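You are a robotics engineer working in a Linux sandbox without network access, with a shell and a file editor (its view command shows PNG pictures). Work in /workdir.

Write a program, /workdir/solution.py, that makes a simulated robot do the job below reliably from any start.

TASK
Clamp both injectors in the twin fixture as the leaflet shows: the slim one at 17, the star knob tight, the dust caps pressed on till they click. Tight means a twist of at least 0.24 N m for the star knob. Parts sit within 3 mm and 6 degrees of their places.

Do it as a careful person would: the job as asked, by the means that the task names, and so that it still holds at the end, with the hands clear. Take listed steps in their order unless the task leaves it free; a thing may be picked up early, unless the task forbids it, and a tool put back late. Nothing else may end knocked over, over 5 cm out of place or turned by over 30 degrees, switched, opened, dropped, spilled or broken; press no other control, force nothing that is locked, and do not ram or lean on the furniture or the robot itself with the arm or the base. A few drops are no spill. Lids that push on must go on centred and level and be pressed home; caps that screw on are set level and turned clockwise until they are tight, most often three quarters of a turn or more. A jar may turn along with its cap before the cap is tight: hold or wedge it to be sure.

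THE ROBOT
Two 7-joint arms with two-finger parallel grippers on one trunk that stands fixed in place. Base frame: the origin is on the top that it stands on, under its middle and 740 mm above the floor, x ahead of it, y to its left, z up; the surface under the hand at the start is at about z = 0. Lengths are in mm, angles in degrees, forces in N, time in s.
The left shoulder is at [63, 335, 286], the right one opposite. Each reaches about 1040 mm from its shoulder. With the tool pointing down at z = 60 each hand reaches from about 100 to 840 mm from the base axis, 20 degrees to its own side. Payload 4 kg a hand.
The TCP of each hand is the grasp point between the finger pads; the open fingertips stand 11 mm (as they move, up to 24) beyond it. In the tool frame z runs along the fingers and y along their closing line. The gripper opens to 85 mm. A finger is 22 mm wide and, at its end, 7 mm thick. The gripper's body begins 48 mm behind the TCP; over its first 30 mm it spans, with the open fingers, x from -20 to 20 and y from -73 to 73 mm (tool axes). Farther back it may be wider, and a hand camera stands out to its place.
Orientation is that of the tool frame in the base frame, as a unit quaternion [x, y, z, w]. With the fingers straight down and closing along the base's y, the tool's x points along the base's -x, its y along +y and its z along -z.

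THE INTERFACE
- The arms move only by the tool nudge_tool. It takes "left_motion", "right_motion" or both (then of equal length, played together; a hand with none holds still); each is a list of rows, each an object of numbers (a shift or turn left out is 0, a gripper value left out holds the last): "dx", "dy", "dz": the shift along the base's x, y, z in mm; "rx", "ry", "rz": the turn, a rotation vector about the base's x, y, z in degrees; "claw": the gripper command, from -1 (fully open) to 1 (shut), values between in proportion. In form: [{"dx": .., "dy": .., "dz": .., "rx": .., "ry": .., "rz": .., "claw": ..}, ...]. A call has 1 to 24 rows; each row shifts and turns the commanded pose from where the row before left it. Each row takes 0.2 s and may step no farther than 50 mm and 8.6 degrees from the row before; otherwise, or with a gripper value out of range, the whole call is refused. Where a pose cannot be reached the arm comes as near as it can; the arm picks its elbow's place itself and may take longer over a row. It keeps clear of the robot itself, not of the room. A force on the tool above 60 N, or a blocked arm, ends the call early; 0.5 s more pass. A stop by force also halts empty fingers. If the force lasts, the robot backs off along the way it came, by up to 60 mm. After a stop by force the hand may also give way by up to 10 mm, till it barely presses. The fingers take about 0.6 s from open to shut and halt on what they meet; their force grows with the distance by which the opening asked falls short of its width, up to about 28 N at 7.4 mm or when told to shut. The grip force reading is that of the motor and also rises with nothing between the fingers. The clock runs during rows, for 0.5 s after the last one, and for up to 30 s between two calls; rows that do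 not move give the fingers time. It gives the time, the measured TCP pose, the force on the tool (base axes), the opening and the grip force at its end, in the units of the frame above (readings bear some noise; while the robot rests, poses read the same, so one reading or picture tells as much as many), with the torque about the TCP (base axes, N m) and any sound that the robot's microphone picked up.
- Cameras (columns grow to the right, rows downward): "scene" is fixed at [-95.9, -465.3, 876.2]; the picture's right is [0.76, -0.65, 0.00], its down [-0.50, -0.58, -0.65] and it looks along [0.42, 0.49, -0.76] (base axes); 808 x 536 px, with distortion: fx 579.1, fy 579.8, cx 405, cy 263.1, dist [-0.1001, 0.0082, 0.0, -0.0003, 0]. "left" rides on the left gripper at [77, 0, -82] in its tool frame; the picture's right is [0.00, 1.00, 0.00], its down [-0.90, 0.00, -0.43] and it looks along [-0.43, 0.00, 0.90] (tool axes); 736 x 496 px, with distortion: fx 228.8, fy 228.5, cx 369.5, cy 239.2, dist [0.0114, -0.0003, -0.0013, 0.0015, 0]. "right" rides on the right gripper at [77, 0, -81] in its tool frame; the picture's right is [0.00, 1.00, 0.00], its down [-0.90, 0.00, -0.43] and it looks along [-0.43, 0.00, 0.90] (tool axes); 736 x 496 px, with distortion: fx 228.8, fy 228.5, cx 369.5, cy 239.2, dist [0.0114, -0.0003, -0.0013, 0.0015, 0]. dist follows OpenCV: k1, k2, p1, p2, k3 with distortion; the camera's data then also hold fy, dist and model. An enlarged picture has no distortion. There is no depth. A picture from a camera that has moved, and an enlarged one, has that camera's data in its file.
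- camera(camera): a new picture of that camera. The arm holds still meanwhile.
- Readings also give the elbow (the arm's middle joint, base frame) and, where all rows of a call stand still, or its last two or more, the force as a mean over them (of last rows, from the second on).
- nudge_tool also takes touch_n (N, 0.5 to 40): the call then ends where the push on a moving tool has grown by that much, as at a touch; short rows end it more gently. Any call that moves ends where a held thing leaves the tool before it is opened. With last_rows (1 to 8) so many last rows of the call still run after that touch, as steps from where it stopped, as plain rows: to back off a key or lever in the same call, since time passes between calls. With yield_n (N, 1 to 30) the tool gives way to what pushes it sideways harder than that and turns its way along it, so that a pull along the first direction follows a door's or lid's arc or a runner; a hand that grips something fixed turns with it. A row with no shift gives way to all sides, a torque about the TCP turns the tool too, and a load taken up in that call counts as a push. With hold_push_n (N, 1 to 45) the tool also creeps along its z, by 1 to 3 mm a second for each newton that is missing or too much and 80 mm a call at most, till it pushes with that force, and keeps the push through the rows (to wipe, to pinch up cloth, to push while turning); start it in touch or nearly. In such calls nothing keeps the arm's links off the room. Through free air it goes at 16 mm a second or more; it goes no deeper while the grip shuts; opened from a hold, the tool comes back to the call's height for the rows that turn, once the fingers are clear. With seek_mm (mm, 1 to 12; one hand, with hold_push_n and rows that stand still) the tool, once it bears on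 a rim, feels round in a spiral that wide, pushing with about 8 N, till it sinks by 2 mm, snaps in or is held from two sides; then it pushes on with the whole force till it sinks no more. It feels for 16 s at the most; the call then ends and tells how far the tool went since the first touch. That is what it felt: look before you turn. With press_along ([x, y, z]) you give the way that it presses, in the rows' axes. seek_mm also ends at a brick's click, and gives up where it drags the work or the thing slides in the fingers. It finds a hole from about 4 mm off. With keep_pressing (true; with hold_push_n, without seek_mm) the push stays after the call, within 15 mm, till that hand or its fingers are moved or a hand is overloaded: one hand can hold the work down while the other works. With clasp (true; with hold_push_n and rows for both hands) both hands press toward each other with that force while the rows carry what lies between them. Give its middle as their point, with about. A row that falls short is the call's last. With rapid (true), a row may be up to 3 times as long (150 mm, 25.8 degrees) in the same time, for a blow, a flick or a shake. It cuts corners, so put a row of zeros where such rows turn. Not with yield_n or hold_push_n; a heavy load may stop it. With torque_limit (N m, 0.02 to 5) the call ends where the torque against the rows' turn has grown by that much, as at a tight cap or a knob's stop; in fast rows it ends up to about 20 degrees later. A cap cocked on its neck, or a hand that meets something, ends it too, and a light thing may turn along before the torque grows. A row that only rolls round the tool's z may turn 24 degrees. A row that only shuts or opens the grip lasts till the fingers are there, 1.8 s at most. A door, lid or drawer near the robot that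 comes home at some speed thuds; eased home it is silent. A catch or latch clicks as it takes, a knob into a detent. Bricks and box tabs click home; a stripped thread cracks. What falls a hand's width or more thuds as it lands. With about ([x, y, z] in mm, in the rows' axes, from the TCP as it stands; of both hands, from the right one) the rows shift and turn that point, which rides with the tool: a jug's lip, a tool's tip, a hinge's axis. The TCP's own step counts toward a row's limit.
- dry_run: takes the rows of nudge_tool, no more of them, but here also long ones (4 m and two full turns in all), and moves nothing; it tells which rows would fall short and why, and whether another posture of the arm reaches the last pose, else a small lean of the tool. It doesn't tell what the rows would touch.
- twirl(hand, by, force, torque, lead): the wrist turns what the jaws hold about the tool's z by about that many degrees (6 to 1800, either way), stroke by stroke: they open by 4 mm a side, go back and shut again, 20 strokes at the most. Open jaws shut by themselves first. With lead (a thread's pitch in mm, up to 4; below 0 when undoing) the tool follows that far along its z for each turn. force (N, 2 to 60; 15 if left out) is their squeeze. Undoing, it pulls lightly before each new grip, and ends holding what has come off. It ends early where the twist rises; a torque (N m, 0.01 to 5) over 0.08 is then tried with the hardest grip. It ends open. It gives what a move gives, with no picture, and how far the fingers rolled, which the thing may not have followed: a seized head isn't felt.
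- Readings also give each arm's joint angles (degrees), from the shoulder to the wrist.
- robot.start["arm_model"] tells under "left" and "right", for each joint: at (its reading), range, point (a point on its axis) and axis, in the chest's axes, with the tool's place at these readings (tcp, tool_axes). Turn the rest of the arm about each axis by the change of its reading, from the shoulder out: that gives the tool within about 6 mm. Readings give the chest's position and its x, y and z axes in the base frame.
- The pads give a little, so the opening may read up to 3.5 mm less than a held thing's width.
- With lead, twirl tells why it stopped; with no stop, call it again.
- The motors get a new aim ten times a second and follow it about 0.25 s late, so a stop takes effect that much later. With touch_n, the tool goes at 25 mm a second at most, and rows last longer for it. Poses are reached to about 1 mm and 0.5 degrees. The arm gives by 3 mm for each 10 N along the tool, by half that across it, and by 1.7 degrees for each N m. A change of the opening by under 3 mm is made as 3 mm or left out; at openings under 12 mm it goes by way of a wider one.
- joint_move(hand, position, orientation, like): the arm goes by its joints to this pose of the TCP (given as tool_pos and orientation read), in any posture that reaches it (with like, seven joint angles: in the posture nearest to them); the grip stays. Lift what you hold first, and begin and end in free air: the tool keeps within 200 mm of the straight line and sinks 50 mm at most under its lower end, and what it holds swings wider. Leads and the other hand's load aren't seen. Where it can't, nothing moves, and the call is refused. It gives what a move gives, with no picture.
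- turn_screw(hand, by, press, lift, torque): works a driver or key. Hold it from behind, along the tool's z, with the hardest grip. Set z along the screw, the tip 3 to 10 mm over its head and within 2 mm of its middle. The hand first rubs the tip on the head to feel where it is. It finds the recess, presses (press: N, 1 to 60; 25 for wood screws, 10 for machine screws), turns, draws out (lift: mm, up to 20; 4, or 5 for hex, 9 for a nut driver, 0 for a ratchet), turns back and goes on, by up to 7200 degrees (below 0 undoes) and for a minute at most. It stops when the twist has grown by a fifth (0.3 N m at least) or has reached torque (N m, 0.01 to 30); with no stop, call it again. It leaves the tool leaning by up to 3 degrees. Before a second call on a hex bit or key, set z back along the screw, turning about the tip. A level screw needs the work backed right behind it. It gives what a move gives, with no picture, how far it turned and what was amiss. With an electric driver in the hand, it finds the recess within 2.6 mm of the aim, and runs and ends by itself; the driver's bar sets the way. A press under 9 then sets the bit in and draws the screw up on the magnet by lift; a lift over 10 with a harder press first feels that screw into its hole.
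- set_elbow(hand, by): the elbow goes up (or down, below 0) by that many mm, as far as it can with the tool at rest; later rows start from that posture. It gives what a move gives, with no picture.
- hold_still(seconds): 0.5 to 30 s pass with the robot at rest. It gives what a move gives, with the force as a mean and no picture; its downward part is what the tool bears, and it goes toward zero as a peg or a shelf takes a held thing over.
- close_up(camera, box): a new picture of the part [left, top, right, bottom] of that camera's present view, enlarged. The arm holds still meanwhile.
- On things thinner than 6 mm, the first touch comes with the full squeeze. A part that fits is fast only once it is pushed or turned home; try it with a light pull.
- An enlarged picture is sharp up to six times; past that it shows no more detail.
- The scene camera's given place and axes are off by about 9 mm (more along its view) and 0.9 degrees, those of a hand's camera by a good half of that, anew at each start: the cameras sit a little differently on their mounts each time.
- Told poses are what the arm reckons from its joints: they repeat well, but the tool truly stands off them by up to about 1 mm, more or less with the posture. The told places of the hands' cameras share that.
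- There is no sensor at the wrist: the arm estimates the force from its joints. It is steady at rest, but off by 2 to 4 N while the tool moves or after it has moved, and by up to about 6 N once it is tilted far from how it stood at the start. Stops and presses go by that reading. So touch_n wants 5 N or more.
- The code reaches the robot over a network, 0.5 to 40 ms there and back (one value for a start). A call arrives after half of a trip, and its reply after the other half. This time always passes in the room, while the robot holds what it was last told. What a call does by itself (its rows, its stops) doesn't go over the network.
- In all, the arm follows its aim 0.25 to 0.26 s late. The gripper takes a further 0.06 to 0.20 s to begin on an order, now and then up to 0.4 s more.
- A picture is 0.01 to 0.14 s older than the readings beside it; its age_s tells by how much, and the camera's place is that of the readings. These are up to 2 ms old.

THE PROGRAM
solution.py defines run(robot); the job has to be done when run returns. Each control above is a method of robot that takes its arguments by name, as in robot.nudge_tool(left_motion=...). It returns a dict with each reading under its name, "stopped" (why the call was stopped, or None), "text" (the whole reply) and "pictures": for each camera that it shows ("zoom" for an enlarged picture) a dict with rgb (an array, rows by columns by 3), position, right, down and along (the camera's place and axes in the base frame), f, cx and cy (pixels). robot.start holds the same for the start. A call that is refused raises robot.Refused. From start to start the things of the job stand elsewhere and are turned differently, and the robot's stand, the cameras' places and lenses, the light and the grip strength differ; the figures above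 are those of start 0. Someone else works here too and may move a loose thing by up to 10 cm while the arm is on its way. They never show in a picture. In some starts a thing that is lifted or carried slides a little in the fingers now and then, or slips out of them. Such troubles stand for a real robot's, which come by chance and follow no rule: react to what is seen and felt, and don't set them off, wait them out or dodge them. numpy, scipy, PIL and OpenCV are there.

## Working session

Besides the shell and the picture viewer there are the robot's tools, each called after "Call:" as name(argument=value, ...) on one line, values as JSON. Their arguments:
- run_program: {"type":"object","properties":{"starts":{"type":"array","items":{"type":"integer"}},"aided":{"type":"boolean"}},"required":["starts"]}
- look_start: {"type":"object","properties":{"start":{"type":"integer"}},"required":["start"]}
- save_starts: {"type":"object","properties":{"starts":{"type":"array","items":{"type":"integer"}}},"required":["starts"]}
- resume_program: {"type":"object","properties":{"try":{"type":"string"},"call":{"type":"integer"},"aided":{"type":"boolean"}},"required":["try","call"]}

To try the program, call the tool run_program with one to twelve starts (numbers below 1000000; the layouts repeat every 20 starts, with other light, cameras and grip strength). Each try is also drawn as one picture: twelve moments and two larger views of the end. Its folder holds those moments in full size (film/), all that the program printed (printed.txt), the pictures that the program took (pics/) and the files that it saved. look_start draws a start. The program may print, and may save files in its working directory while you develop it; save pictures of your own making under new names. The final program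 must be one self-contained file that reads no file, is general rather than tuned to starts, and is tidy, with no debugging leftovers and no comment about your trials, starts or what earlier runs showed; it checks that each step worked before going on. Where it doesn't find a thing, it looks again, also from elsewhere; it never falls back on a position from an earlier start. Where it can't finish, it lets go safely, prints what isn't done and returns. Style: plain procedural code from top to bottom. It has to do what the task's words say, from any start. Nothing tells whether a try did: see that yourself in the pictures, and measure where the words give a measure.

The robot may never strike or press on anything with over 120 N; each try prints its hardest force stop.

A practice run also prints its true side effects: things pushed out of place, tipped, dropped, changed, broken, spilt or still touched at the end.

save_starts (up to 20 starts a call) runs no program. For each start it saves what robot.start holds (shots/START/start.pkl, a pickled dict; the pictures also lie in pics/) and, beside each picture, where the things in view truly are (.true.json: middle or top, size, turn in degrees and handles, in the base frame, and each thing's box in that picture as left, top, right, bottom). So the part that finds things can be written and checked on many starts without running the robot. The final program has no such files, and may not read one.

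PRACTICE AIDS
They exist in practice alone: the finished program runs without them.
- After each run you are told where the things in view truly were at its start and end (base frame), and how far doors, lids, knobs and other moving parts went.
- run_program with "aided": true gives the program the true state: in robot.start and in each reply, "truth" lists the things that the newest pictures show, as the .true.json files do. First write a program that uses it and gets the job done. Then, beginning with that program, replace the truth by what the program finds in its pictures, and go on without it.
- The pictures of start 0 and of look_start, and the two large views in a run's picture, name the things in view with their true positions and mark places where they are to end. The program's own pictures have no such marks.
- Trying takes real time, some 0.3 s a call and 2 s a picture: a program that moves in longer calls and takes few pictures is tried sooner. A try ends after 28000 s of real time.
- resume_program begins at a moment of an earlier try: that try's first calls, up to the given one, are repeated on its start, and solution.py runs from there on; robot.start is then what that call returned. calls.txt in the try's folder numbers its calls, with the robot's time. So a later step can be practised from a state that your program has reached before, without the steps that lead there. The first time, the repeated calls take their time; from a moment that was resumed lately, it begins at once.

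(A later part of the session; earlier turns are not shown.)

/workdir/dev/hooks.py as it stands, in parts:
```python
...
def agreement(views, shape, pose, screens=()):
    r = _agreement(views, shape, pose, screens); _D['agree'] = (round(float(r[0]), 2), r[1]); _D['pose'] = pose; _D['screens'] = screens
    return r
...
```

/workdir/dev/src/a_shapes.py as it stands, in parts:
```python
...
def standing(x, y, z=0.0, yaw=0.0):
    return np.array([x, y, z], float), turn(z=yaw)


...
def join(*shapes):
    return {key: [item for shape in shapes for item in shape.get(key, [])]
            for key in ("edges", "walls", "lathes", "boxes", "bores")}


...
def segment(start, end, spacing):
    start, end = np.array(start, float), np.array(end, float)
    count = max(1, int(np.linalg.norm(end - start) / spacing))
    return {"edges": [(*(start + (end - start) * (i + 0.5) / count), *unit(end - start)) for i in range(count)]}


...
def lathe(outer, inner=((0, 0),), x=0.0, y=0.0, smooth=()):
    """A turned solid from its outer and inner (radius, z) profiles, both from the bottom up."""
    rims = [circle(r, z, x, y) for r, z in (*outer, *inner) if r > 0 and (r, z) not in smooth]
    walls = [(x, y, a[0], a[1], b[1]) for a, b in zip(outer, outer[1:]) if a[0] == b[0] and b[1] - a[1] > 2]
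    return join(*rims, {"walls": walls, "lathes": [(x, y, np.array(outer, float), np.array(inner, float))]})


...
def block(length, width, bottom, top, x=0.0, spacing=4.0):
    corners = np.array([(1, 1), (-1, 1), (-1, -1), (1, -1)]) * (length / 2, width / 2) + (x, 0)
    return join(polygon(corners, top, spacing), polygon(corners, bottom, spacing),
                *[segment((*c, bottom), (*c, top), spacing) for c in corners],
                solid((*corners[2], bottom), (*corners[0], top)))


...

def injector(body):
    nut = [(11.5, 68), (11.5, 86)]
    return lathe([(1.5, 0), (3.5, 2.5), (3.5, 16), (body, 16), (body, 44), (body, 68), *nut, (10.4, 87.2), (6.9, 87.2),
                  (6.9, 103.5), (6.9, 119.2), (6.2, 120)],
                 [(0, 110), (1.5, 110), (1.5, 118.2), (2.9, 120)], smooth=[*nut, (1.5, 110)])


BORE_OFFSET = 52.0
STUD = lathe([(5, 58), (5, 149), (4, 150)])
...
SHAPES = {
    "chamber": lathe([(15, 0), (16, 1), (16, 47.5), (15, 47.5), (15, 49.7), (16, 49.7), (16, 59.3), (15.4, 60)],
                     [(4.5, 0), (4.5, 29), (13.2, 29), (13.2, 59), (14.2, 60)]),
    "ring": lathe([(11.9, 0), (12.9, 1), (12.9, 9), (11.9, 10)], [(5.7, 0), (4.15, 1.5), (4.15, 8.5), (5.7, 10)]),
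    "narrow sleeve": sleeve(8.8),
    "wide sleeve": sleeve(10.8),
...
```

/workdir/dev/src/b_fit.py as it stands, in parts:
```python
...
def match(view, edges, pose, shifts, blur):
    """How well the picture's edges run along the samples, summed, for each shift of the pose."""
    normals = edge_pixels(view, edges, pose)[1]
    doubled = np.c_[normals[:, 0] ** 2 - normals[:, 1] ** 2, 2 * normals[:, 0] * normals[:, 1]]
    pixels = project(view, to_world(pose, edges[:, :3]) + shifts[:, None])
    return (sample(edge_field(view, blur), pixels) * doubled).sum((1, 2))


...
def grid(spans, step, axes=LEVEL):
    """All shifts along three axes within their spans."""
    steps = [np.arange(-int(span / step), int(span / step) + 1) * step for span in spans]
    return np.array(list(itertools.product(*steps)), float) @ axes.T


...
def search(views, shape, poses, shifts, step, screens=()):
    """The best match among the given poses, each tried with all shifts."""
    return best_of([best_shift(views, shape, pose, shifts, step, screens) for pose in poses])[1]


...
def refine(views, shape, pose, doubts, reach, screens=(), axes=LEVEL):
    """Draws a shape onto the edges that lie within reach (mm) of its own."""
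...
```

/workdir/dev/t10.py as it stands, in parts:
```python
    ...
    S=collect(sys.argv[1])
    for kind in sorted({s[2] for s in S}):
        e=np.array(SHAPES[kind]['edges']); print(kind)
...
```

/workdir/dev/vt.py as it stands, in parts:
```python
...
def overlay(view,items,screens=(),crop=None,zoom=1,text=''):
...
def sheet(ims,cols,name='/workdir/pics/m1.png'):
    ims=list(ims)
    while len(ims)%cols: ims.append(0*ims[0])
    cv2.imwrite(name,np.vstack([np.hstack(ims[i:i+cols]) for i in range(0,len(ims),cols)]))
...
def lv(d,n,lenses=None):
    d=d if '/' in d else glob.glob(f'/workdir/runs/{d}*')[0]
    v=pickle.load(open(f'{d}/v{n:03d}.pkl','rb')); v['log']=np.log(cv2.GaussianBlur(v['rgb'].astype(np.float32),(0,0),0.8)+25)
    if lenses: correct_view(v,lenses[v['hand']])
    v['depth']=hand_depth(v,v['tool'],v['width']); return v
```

View /workdir/pics/m1.png

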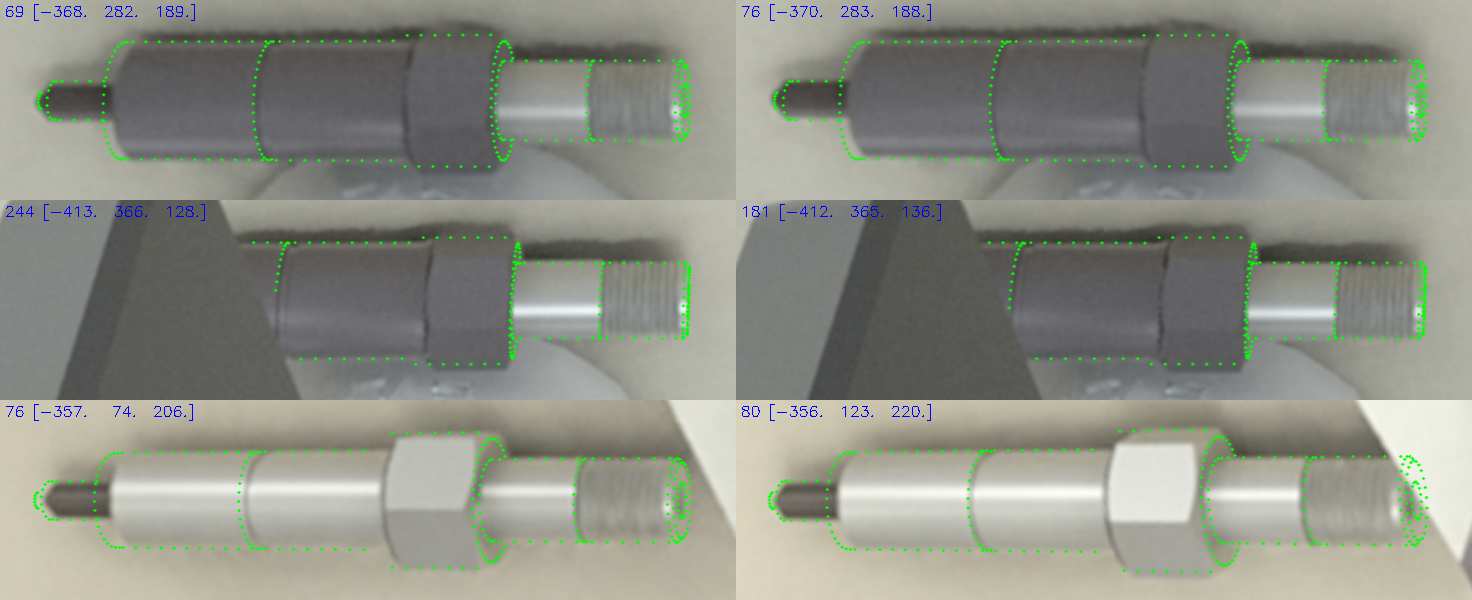

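```bash
cd /workdir && python3 - <<'EOF'
s=open('dev/src/a_shapes.py').read()
a=s.index('def injector(body):'); b=s.index('BORE_OFFSET = 52.0')
s=s[:a]+'''def injector(body):
    return lathe([(1.5, 0), (3.5, 2.5), (3.5, 18), (body, 18.5), (body, 44), (body, 68), (11.5, 69), (11.5, 86),
                  (10.4, 87.2), (6.9, 87.2), (6.9, 103.5), (6.9, 119.2), (6.2, 120)], [(0, 118), (2.9, 120)],
                 smooth=[(1.5, 0), (3.5, 18), (body, 68), (11.5, 86), (6.9, 119.2)])


'''+s[b:]
s=s.replace("(16, 47.5), (15, 47.5), (15, 49.7), (16, 49.7)","(16, 47), (15, 47), (15, 50), (16, 50)").replace("[(4.5, 0), (4.5, 29), (13.2, 29), (13.2, 59), (14.2, 60)]),","[(6, 0), (6, 29), (13.2, 29), (13.2, 59), (14.2, 60)], smooth=[(15, 47), (15, 50), (13.2, 29)]),")
open('dev/src/a_shapes.py','w').write(s)
s=open('dev/t10.py').read()
s=s.replace("    for kind in sorted({s[2] for s in S}):","""    S2=[]; R=collections.defaultdict(list)
    for m,v,kind,pose,scr in S:
        p=search([v],SHAPES[kind],[pose],grid((2,2,2*(m=='held')),.5),.5,scr); p=refine([v],SHAPES[kind],p,(1,1,.7,1,1,1),.9,scr)
        S2.append((m,v,kind,p,scr)); R[m].append(agreement([v],SHAPES[kind],p,scr)[0])
    S=S2; print({m:np.percentile(x,[0,50,100]) for m,x in R.items()})
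    for kind in sorted({s[2] for s in S}):""")
open('dev/t10.py','w').write(s)
EOF
python3 dev/t10.py injector; python3 dev/t10.py chamber | head -4
cat > /tmp/x.py <<'EOF'
exec(open('/workdir/dev/vt.py').read())
d='/workdir/runs/019_start63'
T=join(lathe([(46,0),(46,100)]),block(140,56,100,135),lathe([(22,135),(22,400)]),lathe([(48,0),(48,200),(48,250)],x=60,y=330),lathe([(48,0),(48,200),(48,250)],x=60,y=-330))
ims=[overlay(lv(d,n),[(T,standing(0,0))],text=str(n)) for n in (30,70,2,12)]
sheet(ims,2)
EOF
python3 /tmp/x.py
```

```text
{'resting': array([0.5 , 0.72, 0.79]), 'held': array([0.55, 0.66, 0.72]), 'd': array([0.59, 0.65, 0.73]), 'lying': array([0.37, 0.47, 0.58]), '': array([0.49, 0.5 , 0.51])}
slim injector
(3.5, 2.5) lying 0.46 -> r3.25 z2.50 0.47 | held 0.42 -> r4.25 z2.00 0.52
(8.5, 18.5) lying 0.48 -> r8.25 z18.50 0.48 | held 0.55 -> r8.50 z15.50 0.83
(8.5, 44.0) lying 0.34 -> r8.50 z44.25 0.35 | held 0.58 -> r8.50 z43.75 0.59
(11.5, 69.0) lying -0.06 -> r11.00 z71.75 0.41 | held 0.28 -> r11.75 z71.25 0.55 | resting 0.26 -> r12.00 z71.75 0.47
(6.9, 87.2) lying 0.33 -> r8.40 z86.45 0.52 | held 0.44 -> r5.40 z84.45 0.72 | resting 0.56 -> r7.15 z87.45 0.62
(10.4, 87.2) lying 0.50 -> r10.15 z87.20 0.50 | held 0.69 -> r10.65 z88.20 0.81 | resting 0.71 -> r10.40 z87.45 0.72
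(6.9, 103.5) lying 0.52 -> r6.90 z103.00 0.60 | held 0.53 -> r6.65 z103.75 0.66 | resting 0.86 -> r6.90 z103.50 0.86
(2.9, 120.0) lying 0.26 -> r1.65 z119.00 0.50 | held 0.98 -> r2.90 z120.00 0.98 | resting 0.92 -> r2.90 z120.00 0.92
(6.2, 120.0) lying 0.24 -> r5.45 z119.25 0.40 | held 0.85 -> r6.20 z120.00 0.85 | resting 0.82 -> r6.20 z120.00 0.82
thick injector
(3.5, 2.5) lying 0.45 -> r3.75 z1.75 0.59
(10.5, 18.5) lying 0.63 -> r10.25 z18.50 0.63 | held 0.75 -> r10.00 z15.50 0.77
(10.5, 44.0) lying 0.44 -> r10.75 z44.00 0.44 | held 0.77 -> r10.75 z44.50 0.81
(11.5, 69.0) lying -0.14 -> r10.00 z70.25 0.29 | held 0.11 -> r11.75 z72.00 0.56
(6.9, 87.2) lying 0.73 -> r6.40 z86.95 0.75 | held 0.84 -> r5.40 z84.70 0.87
(10.4, 87.2) lying 0.46 -> r8.90 z87.45 0.51 | held 0.61 -> r9.90 z87.45 0.90
(6.9, 103.5) lying 0.31 -> r6.15 z103.50 0.33 | held 0.54 -> r5.40 z101.75 0.68
(2.9, 120.0) lying 0.41 -> r1.40 z117.00 0.66 | held 0.93 -> r2.90 z119.75 0.96
(6.2, 120.0) lying 0.29 -> r4.70 z117.00 0.47 | held 0.73 -> r6.20 z120.00 0.73
{'resting': array([0.84, 0.88, 0.93]), 'held': array([0.8 , 0.85, 0.88]), 'd': array([0.82, 0.88, 0.95]), 'lying': array([0.61, 0.75, 0.91])}
chamber
(6.0, 0.0) lying 0.08 -> r6.50 z3.00 0.20 | held -0.09 -> r6.50 z3.00 0.58
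(15.0, 0.0) lying 0.85 -> r14.75 z-0.25 0.89 | held 0.99 -> r15.00 z0.00 0.99
```

View /workdir/pics/m1.png

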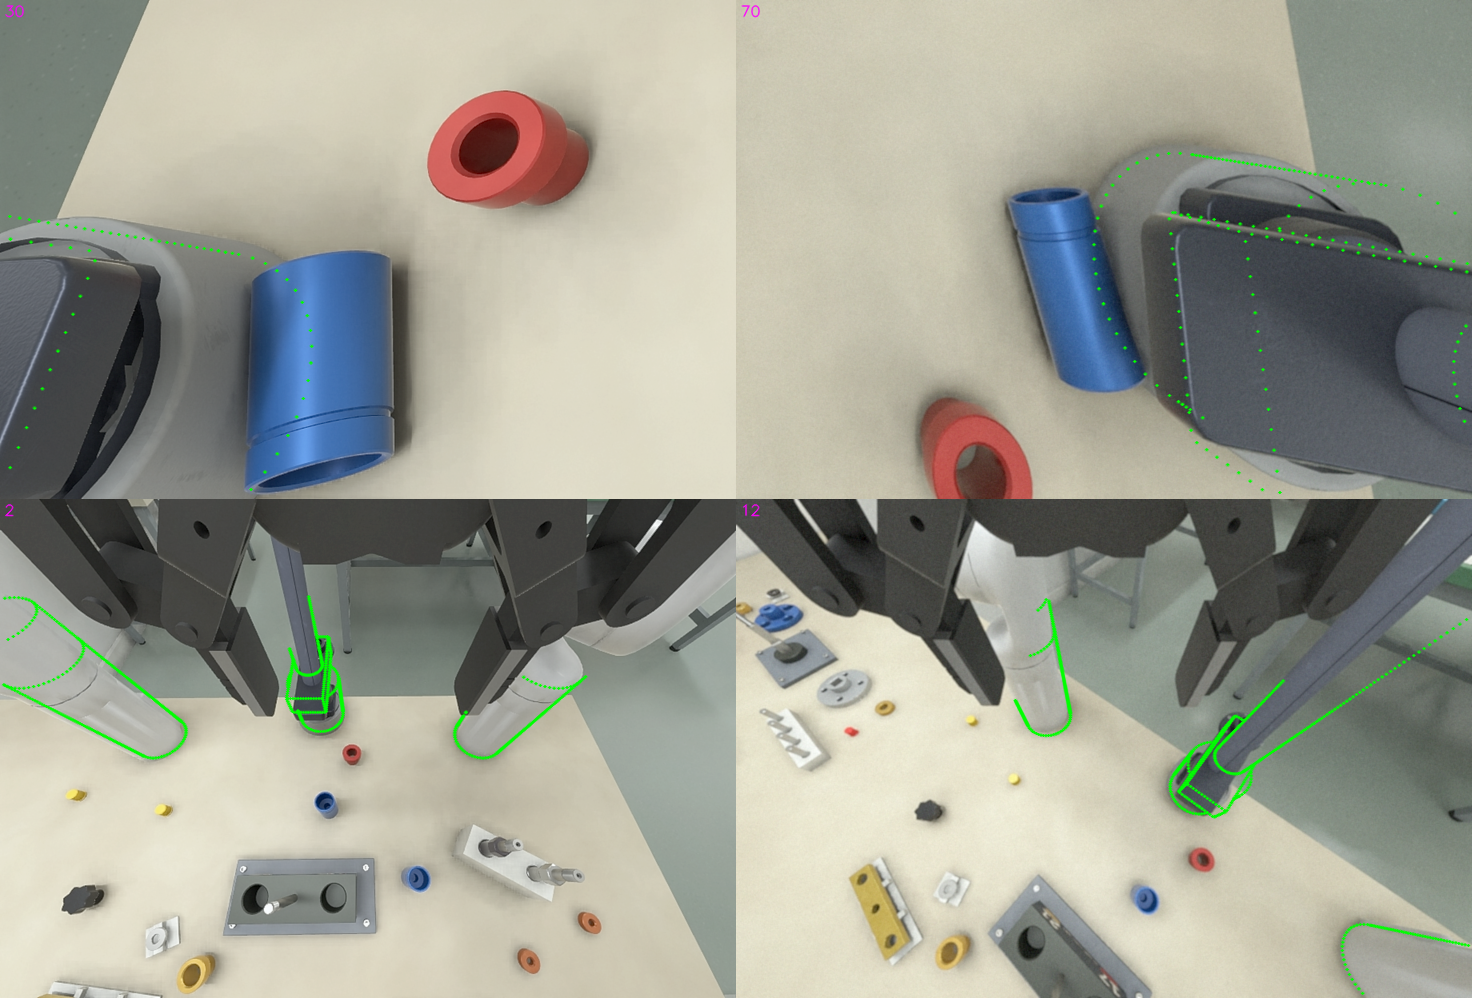

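```bash
cd /workdir && cat > /tmp/x.py <<'EOF'
exec(open('/workdir/dev/vt.py').read())
d='/workdir/runs/019_start63'; V=[lv(d,n) for n in (30,70,42,95)]
res=[]
for x in np.arange(44,76,1.):
  for z in np.arange(100,190,2.):
    for w in (24,26,28,30):
        e=np.array(join(segment((x,-w+4,z),(x,w-4,z),3),segment((x-4,w,z),(x-30,w,z),3),segment((x-4,-w,z),(x-30,-w,z),3))['edges'])
        res.append((sum(match(v,e,standing(0,0),np.zeros((1,3)),2)[0] for v in V)/len(e)/4,x,z,w))
print(np.array(sorted(res)[::-1][:6]))
EOF
python3 /tmp/x.py
sed -i 's/(body, 68), (11.5, 69), (11.5, 86),/(body, 70), (11.5, 71.5), (11.5, 86),/; s/(3.5, 18), (body, 68), (11.5, 86), (6.9, 119.2)\]/(3.5, 18), (body, 70), (11.5, 86), (6.9, 119.2)]/' dev/src/a_shapes.py
sed -i 's/p=refine(\[v\],SHAPES\[kind\],p,(1,1,.7,1,1,1),.9,scr)/p=best_of([(agreement([v],SHAPES[kind],q,scr)[0],q) for q in [refine([v],SHAPES[kind],p,(2,2,2,2,2,1),r,scr) for r in (.9,2,3)]])[1]/' dev/t10.py; python3 dev/t10.py injector | cut -c1-150
```

```text
[[  0.77  74.   108.    26.  ]
 [  0.77  73.   106.    26.  ]
 [  0.76  73.   108.    26.  ]
 [  0.76  72.   106.    26.  ]
 [  0.74  75.   110.    26.  ]
 [  0.74  71.   106.    26.  ]]
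{'resting': array([0.53, 0.73, 0.79]), 'held': array([0.64, 0.74, 0.83]), 'd': array([0.58, 0.67, 0.75]), 'lying': array([0.33, 0.52, 0.63]), '': arra
slim injector
(3.5, 2.5) lying 0.52 -> r3.25 z2.50 0.53 | held 0.60 -> r3.25 z0.25 0.72
(8.5, 18.5) lying 0.53 -> r8.50 z18.50 0.53 | held 0.91 -> r8.50 z18.75 0.91
(8.5, 44.0) lying 0.35 -> r8.50 z44.00 0.35 | held 0.59 -> r8.25 z46.00 0.64
(11.5, 71.5) lying 0.40 -> r11.25 z72.00 0.45 | held 0.60 -> r11.75 z71.75 0.66 | resting 0.43 -> r11.75 z71.25 0.50
(6.9, 87.2) lying 0.33 -> r8.40 z86.45 0.53 | held 0.45 -> r5.40 z84.95 0.74 | resting 0.59 -> r7.15 z87.45 0.63
(10.4, 87.2) lying 0.52 -> r10.40 z87.20 0.52 | held 0.67 -> r10.40 z87.95 0.87 | resting 0.73 -> r10.40 z87.45 0.75
(6.9, 103.5) lying 0.57 -> r6.90 z103.25 0.64 | held 0.51 -> r6.65 z104.00 0.70 | resting 0.87 -> r6.90 z103.50 0.87
(2.9, 120.0) lying 0.28 -> r2.15 z119.25 0.49 | held 0.98 -> r2.90 z120.00 0.98 | resting 0.92 -> r2.90 z120.00 0.92
(6.2, 120.0) lying 0.27 -> r5.45 z119.25 0.43 | held 0.85 -> r6.20 z120.00 0.85 | resting 0.82 -> r6.20 z120.00 0.82
thick injector
(3.5, 2.5) lying 0.46 -> r3.50 z1.75 0.58
(10.5, 18.5) lying 0.62 -> r10.25 z18.50 0.63 | held 0.86 -> r10.50 z19.25 0.89
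(10.5, 44.0) lying 0.45 -> r10.50 z44.00 0.45 | held 0.81 -> r10.75 z44.50 0.84
(11.5, 71.5) lying 0.14 -> r10.00 z72.00 0.29 | held 0.59 -> r12.25 z73.00 0.66
(6.9, 87.2) lying 0.71 -> r5.90 z86.95 0.73 | held 0.86 -> r5.40 z84.45 0.91
(10.4, 87.2) lying 0.44 -> r8.90 z87.45 0.50 | held 0.65 -> r8.90 z85.20 0.89
(6.9, 103.5) lying 0.30 -> r6.15 z103.50 0.32 | held 0.62 -> r6.65 z104.00 0.69
(2.9, 120.0) lying 0.39 -> r1.40 z117.00 0.67 | held 0.99 -> r2.90 z120.00 0.99
(6.2, 120.0) lying 0.29 -> r4.70 z117.00 0.50 | held 0.84 -> r6.20 z120.00 0.84
```

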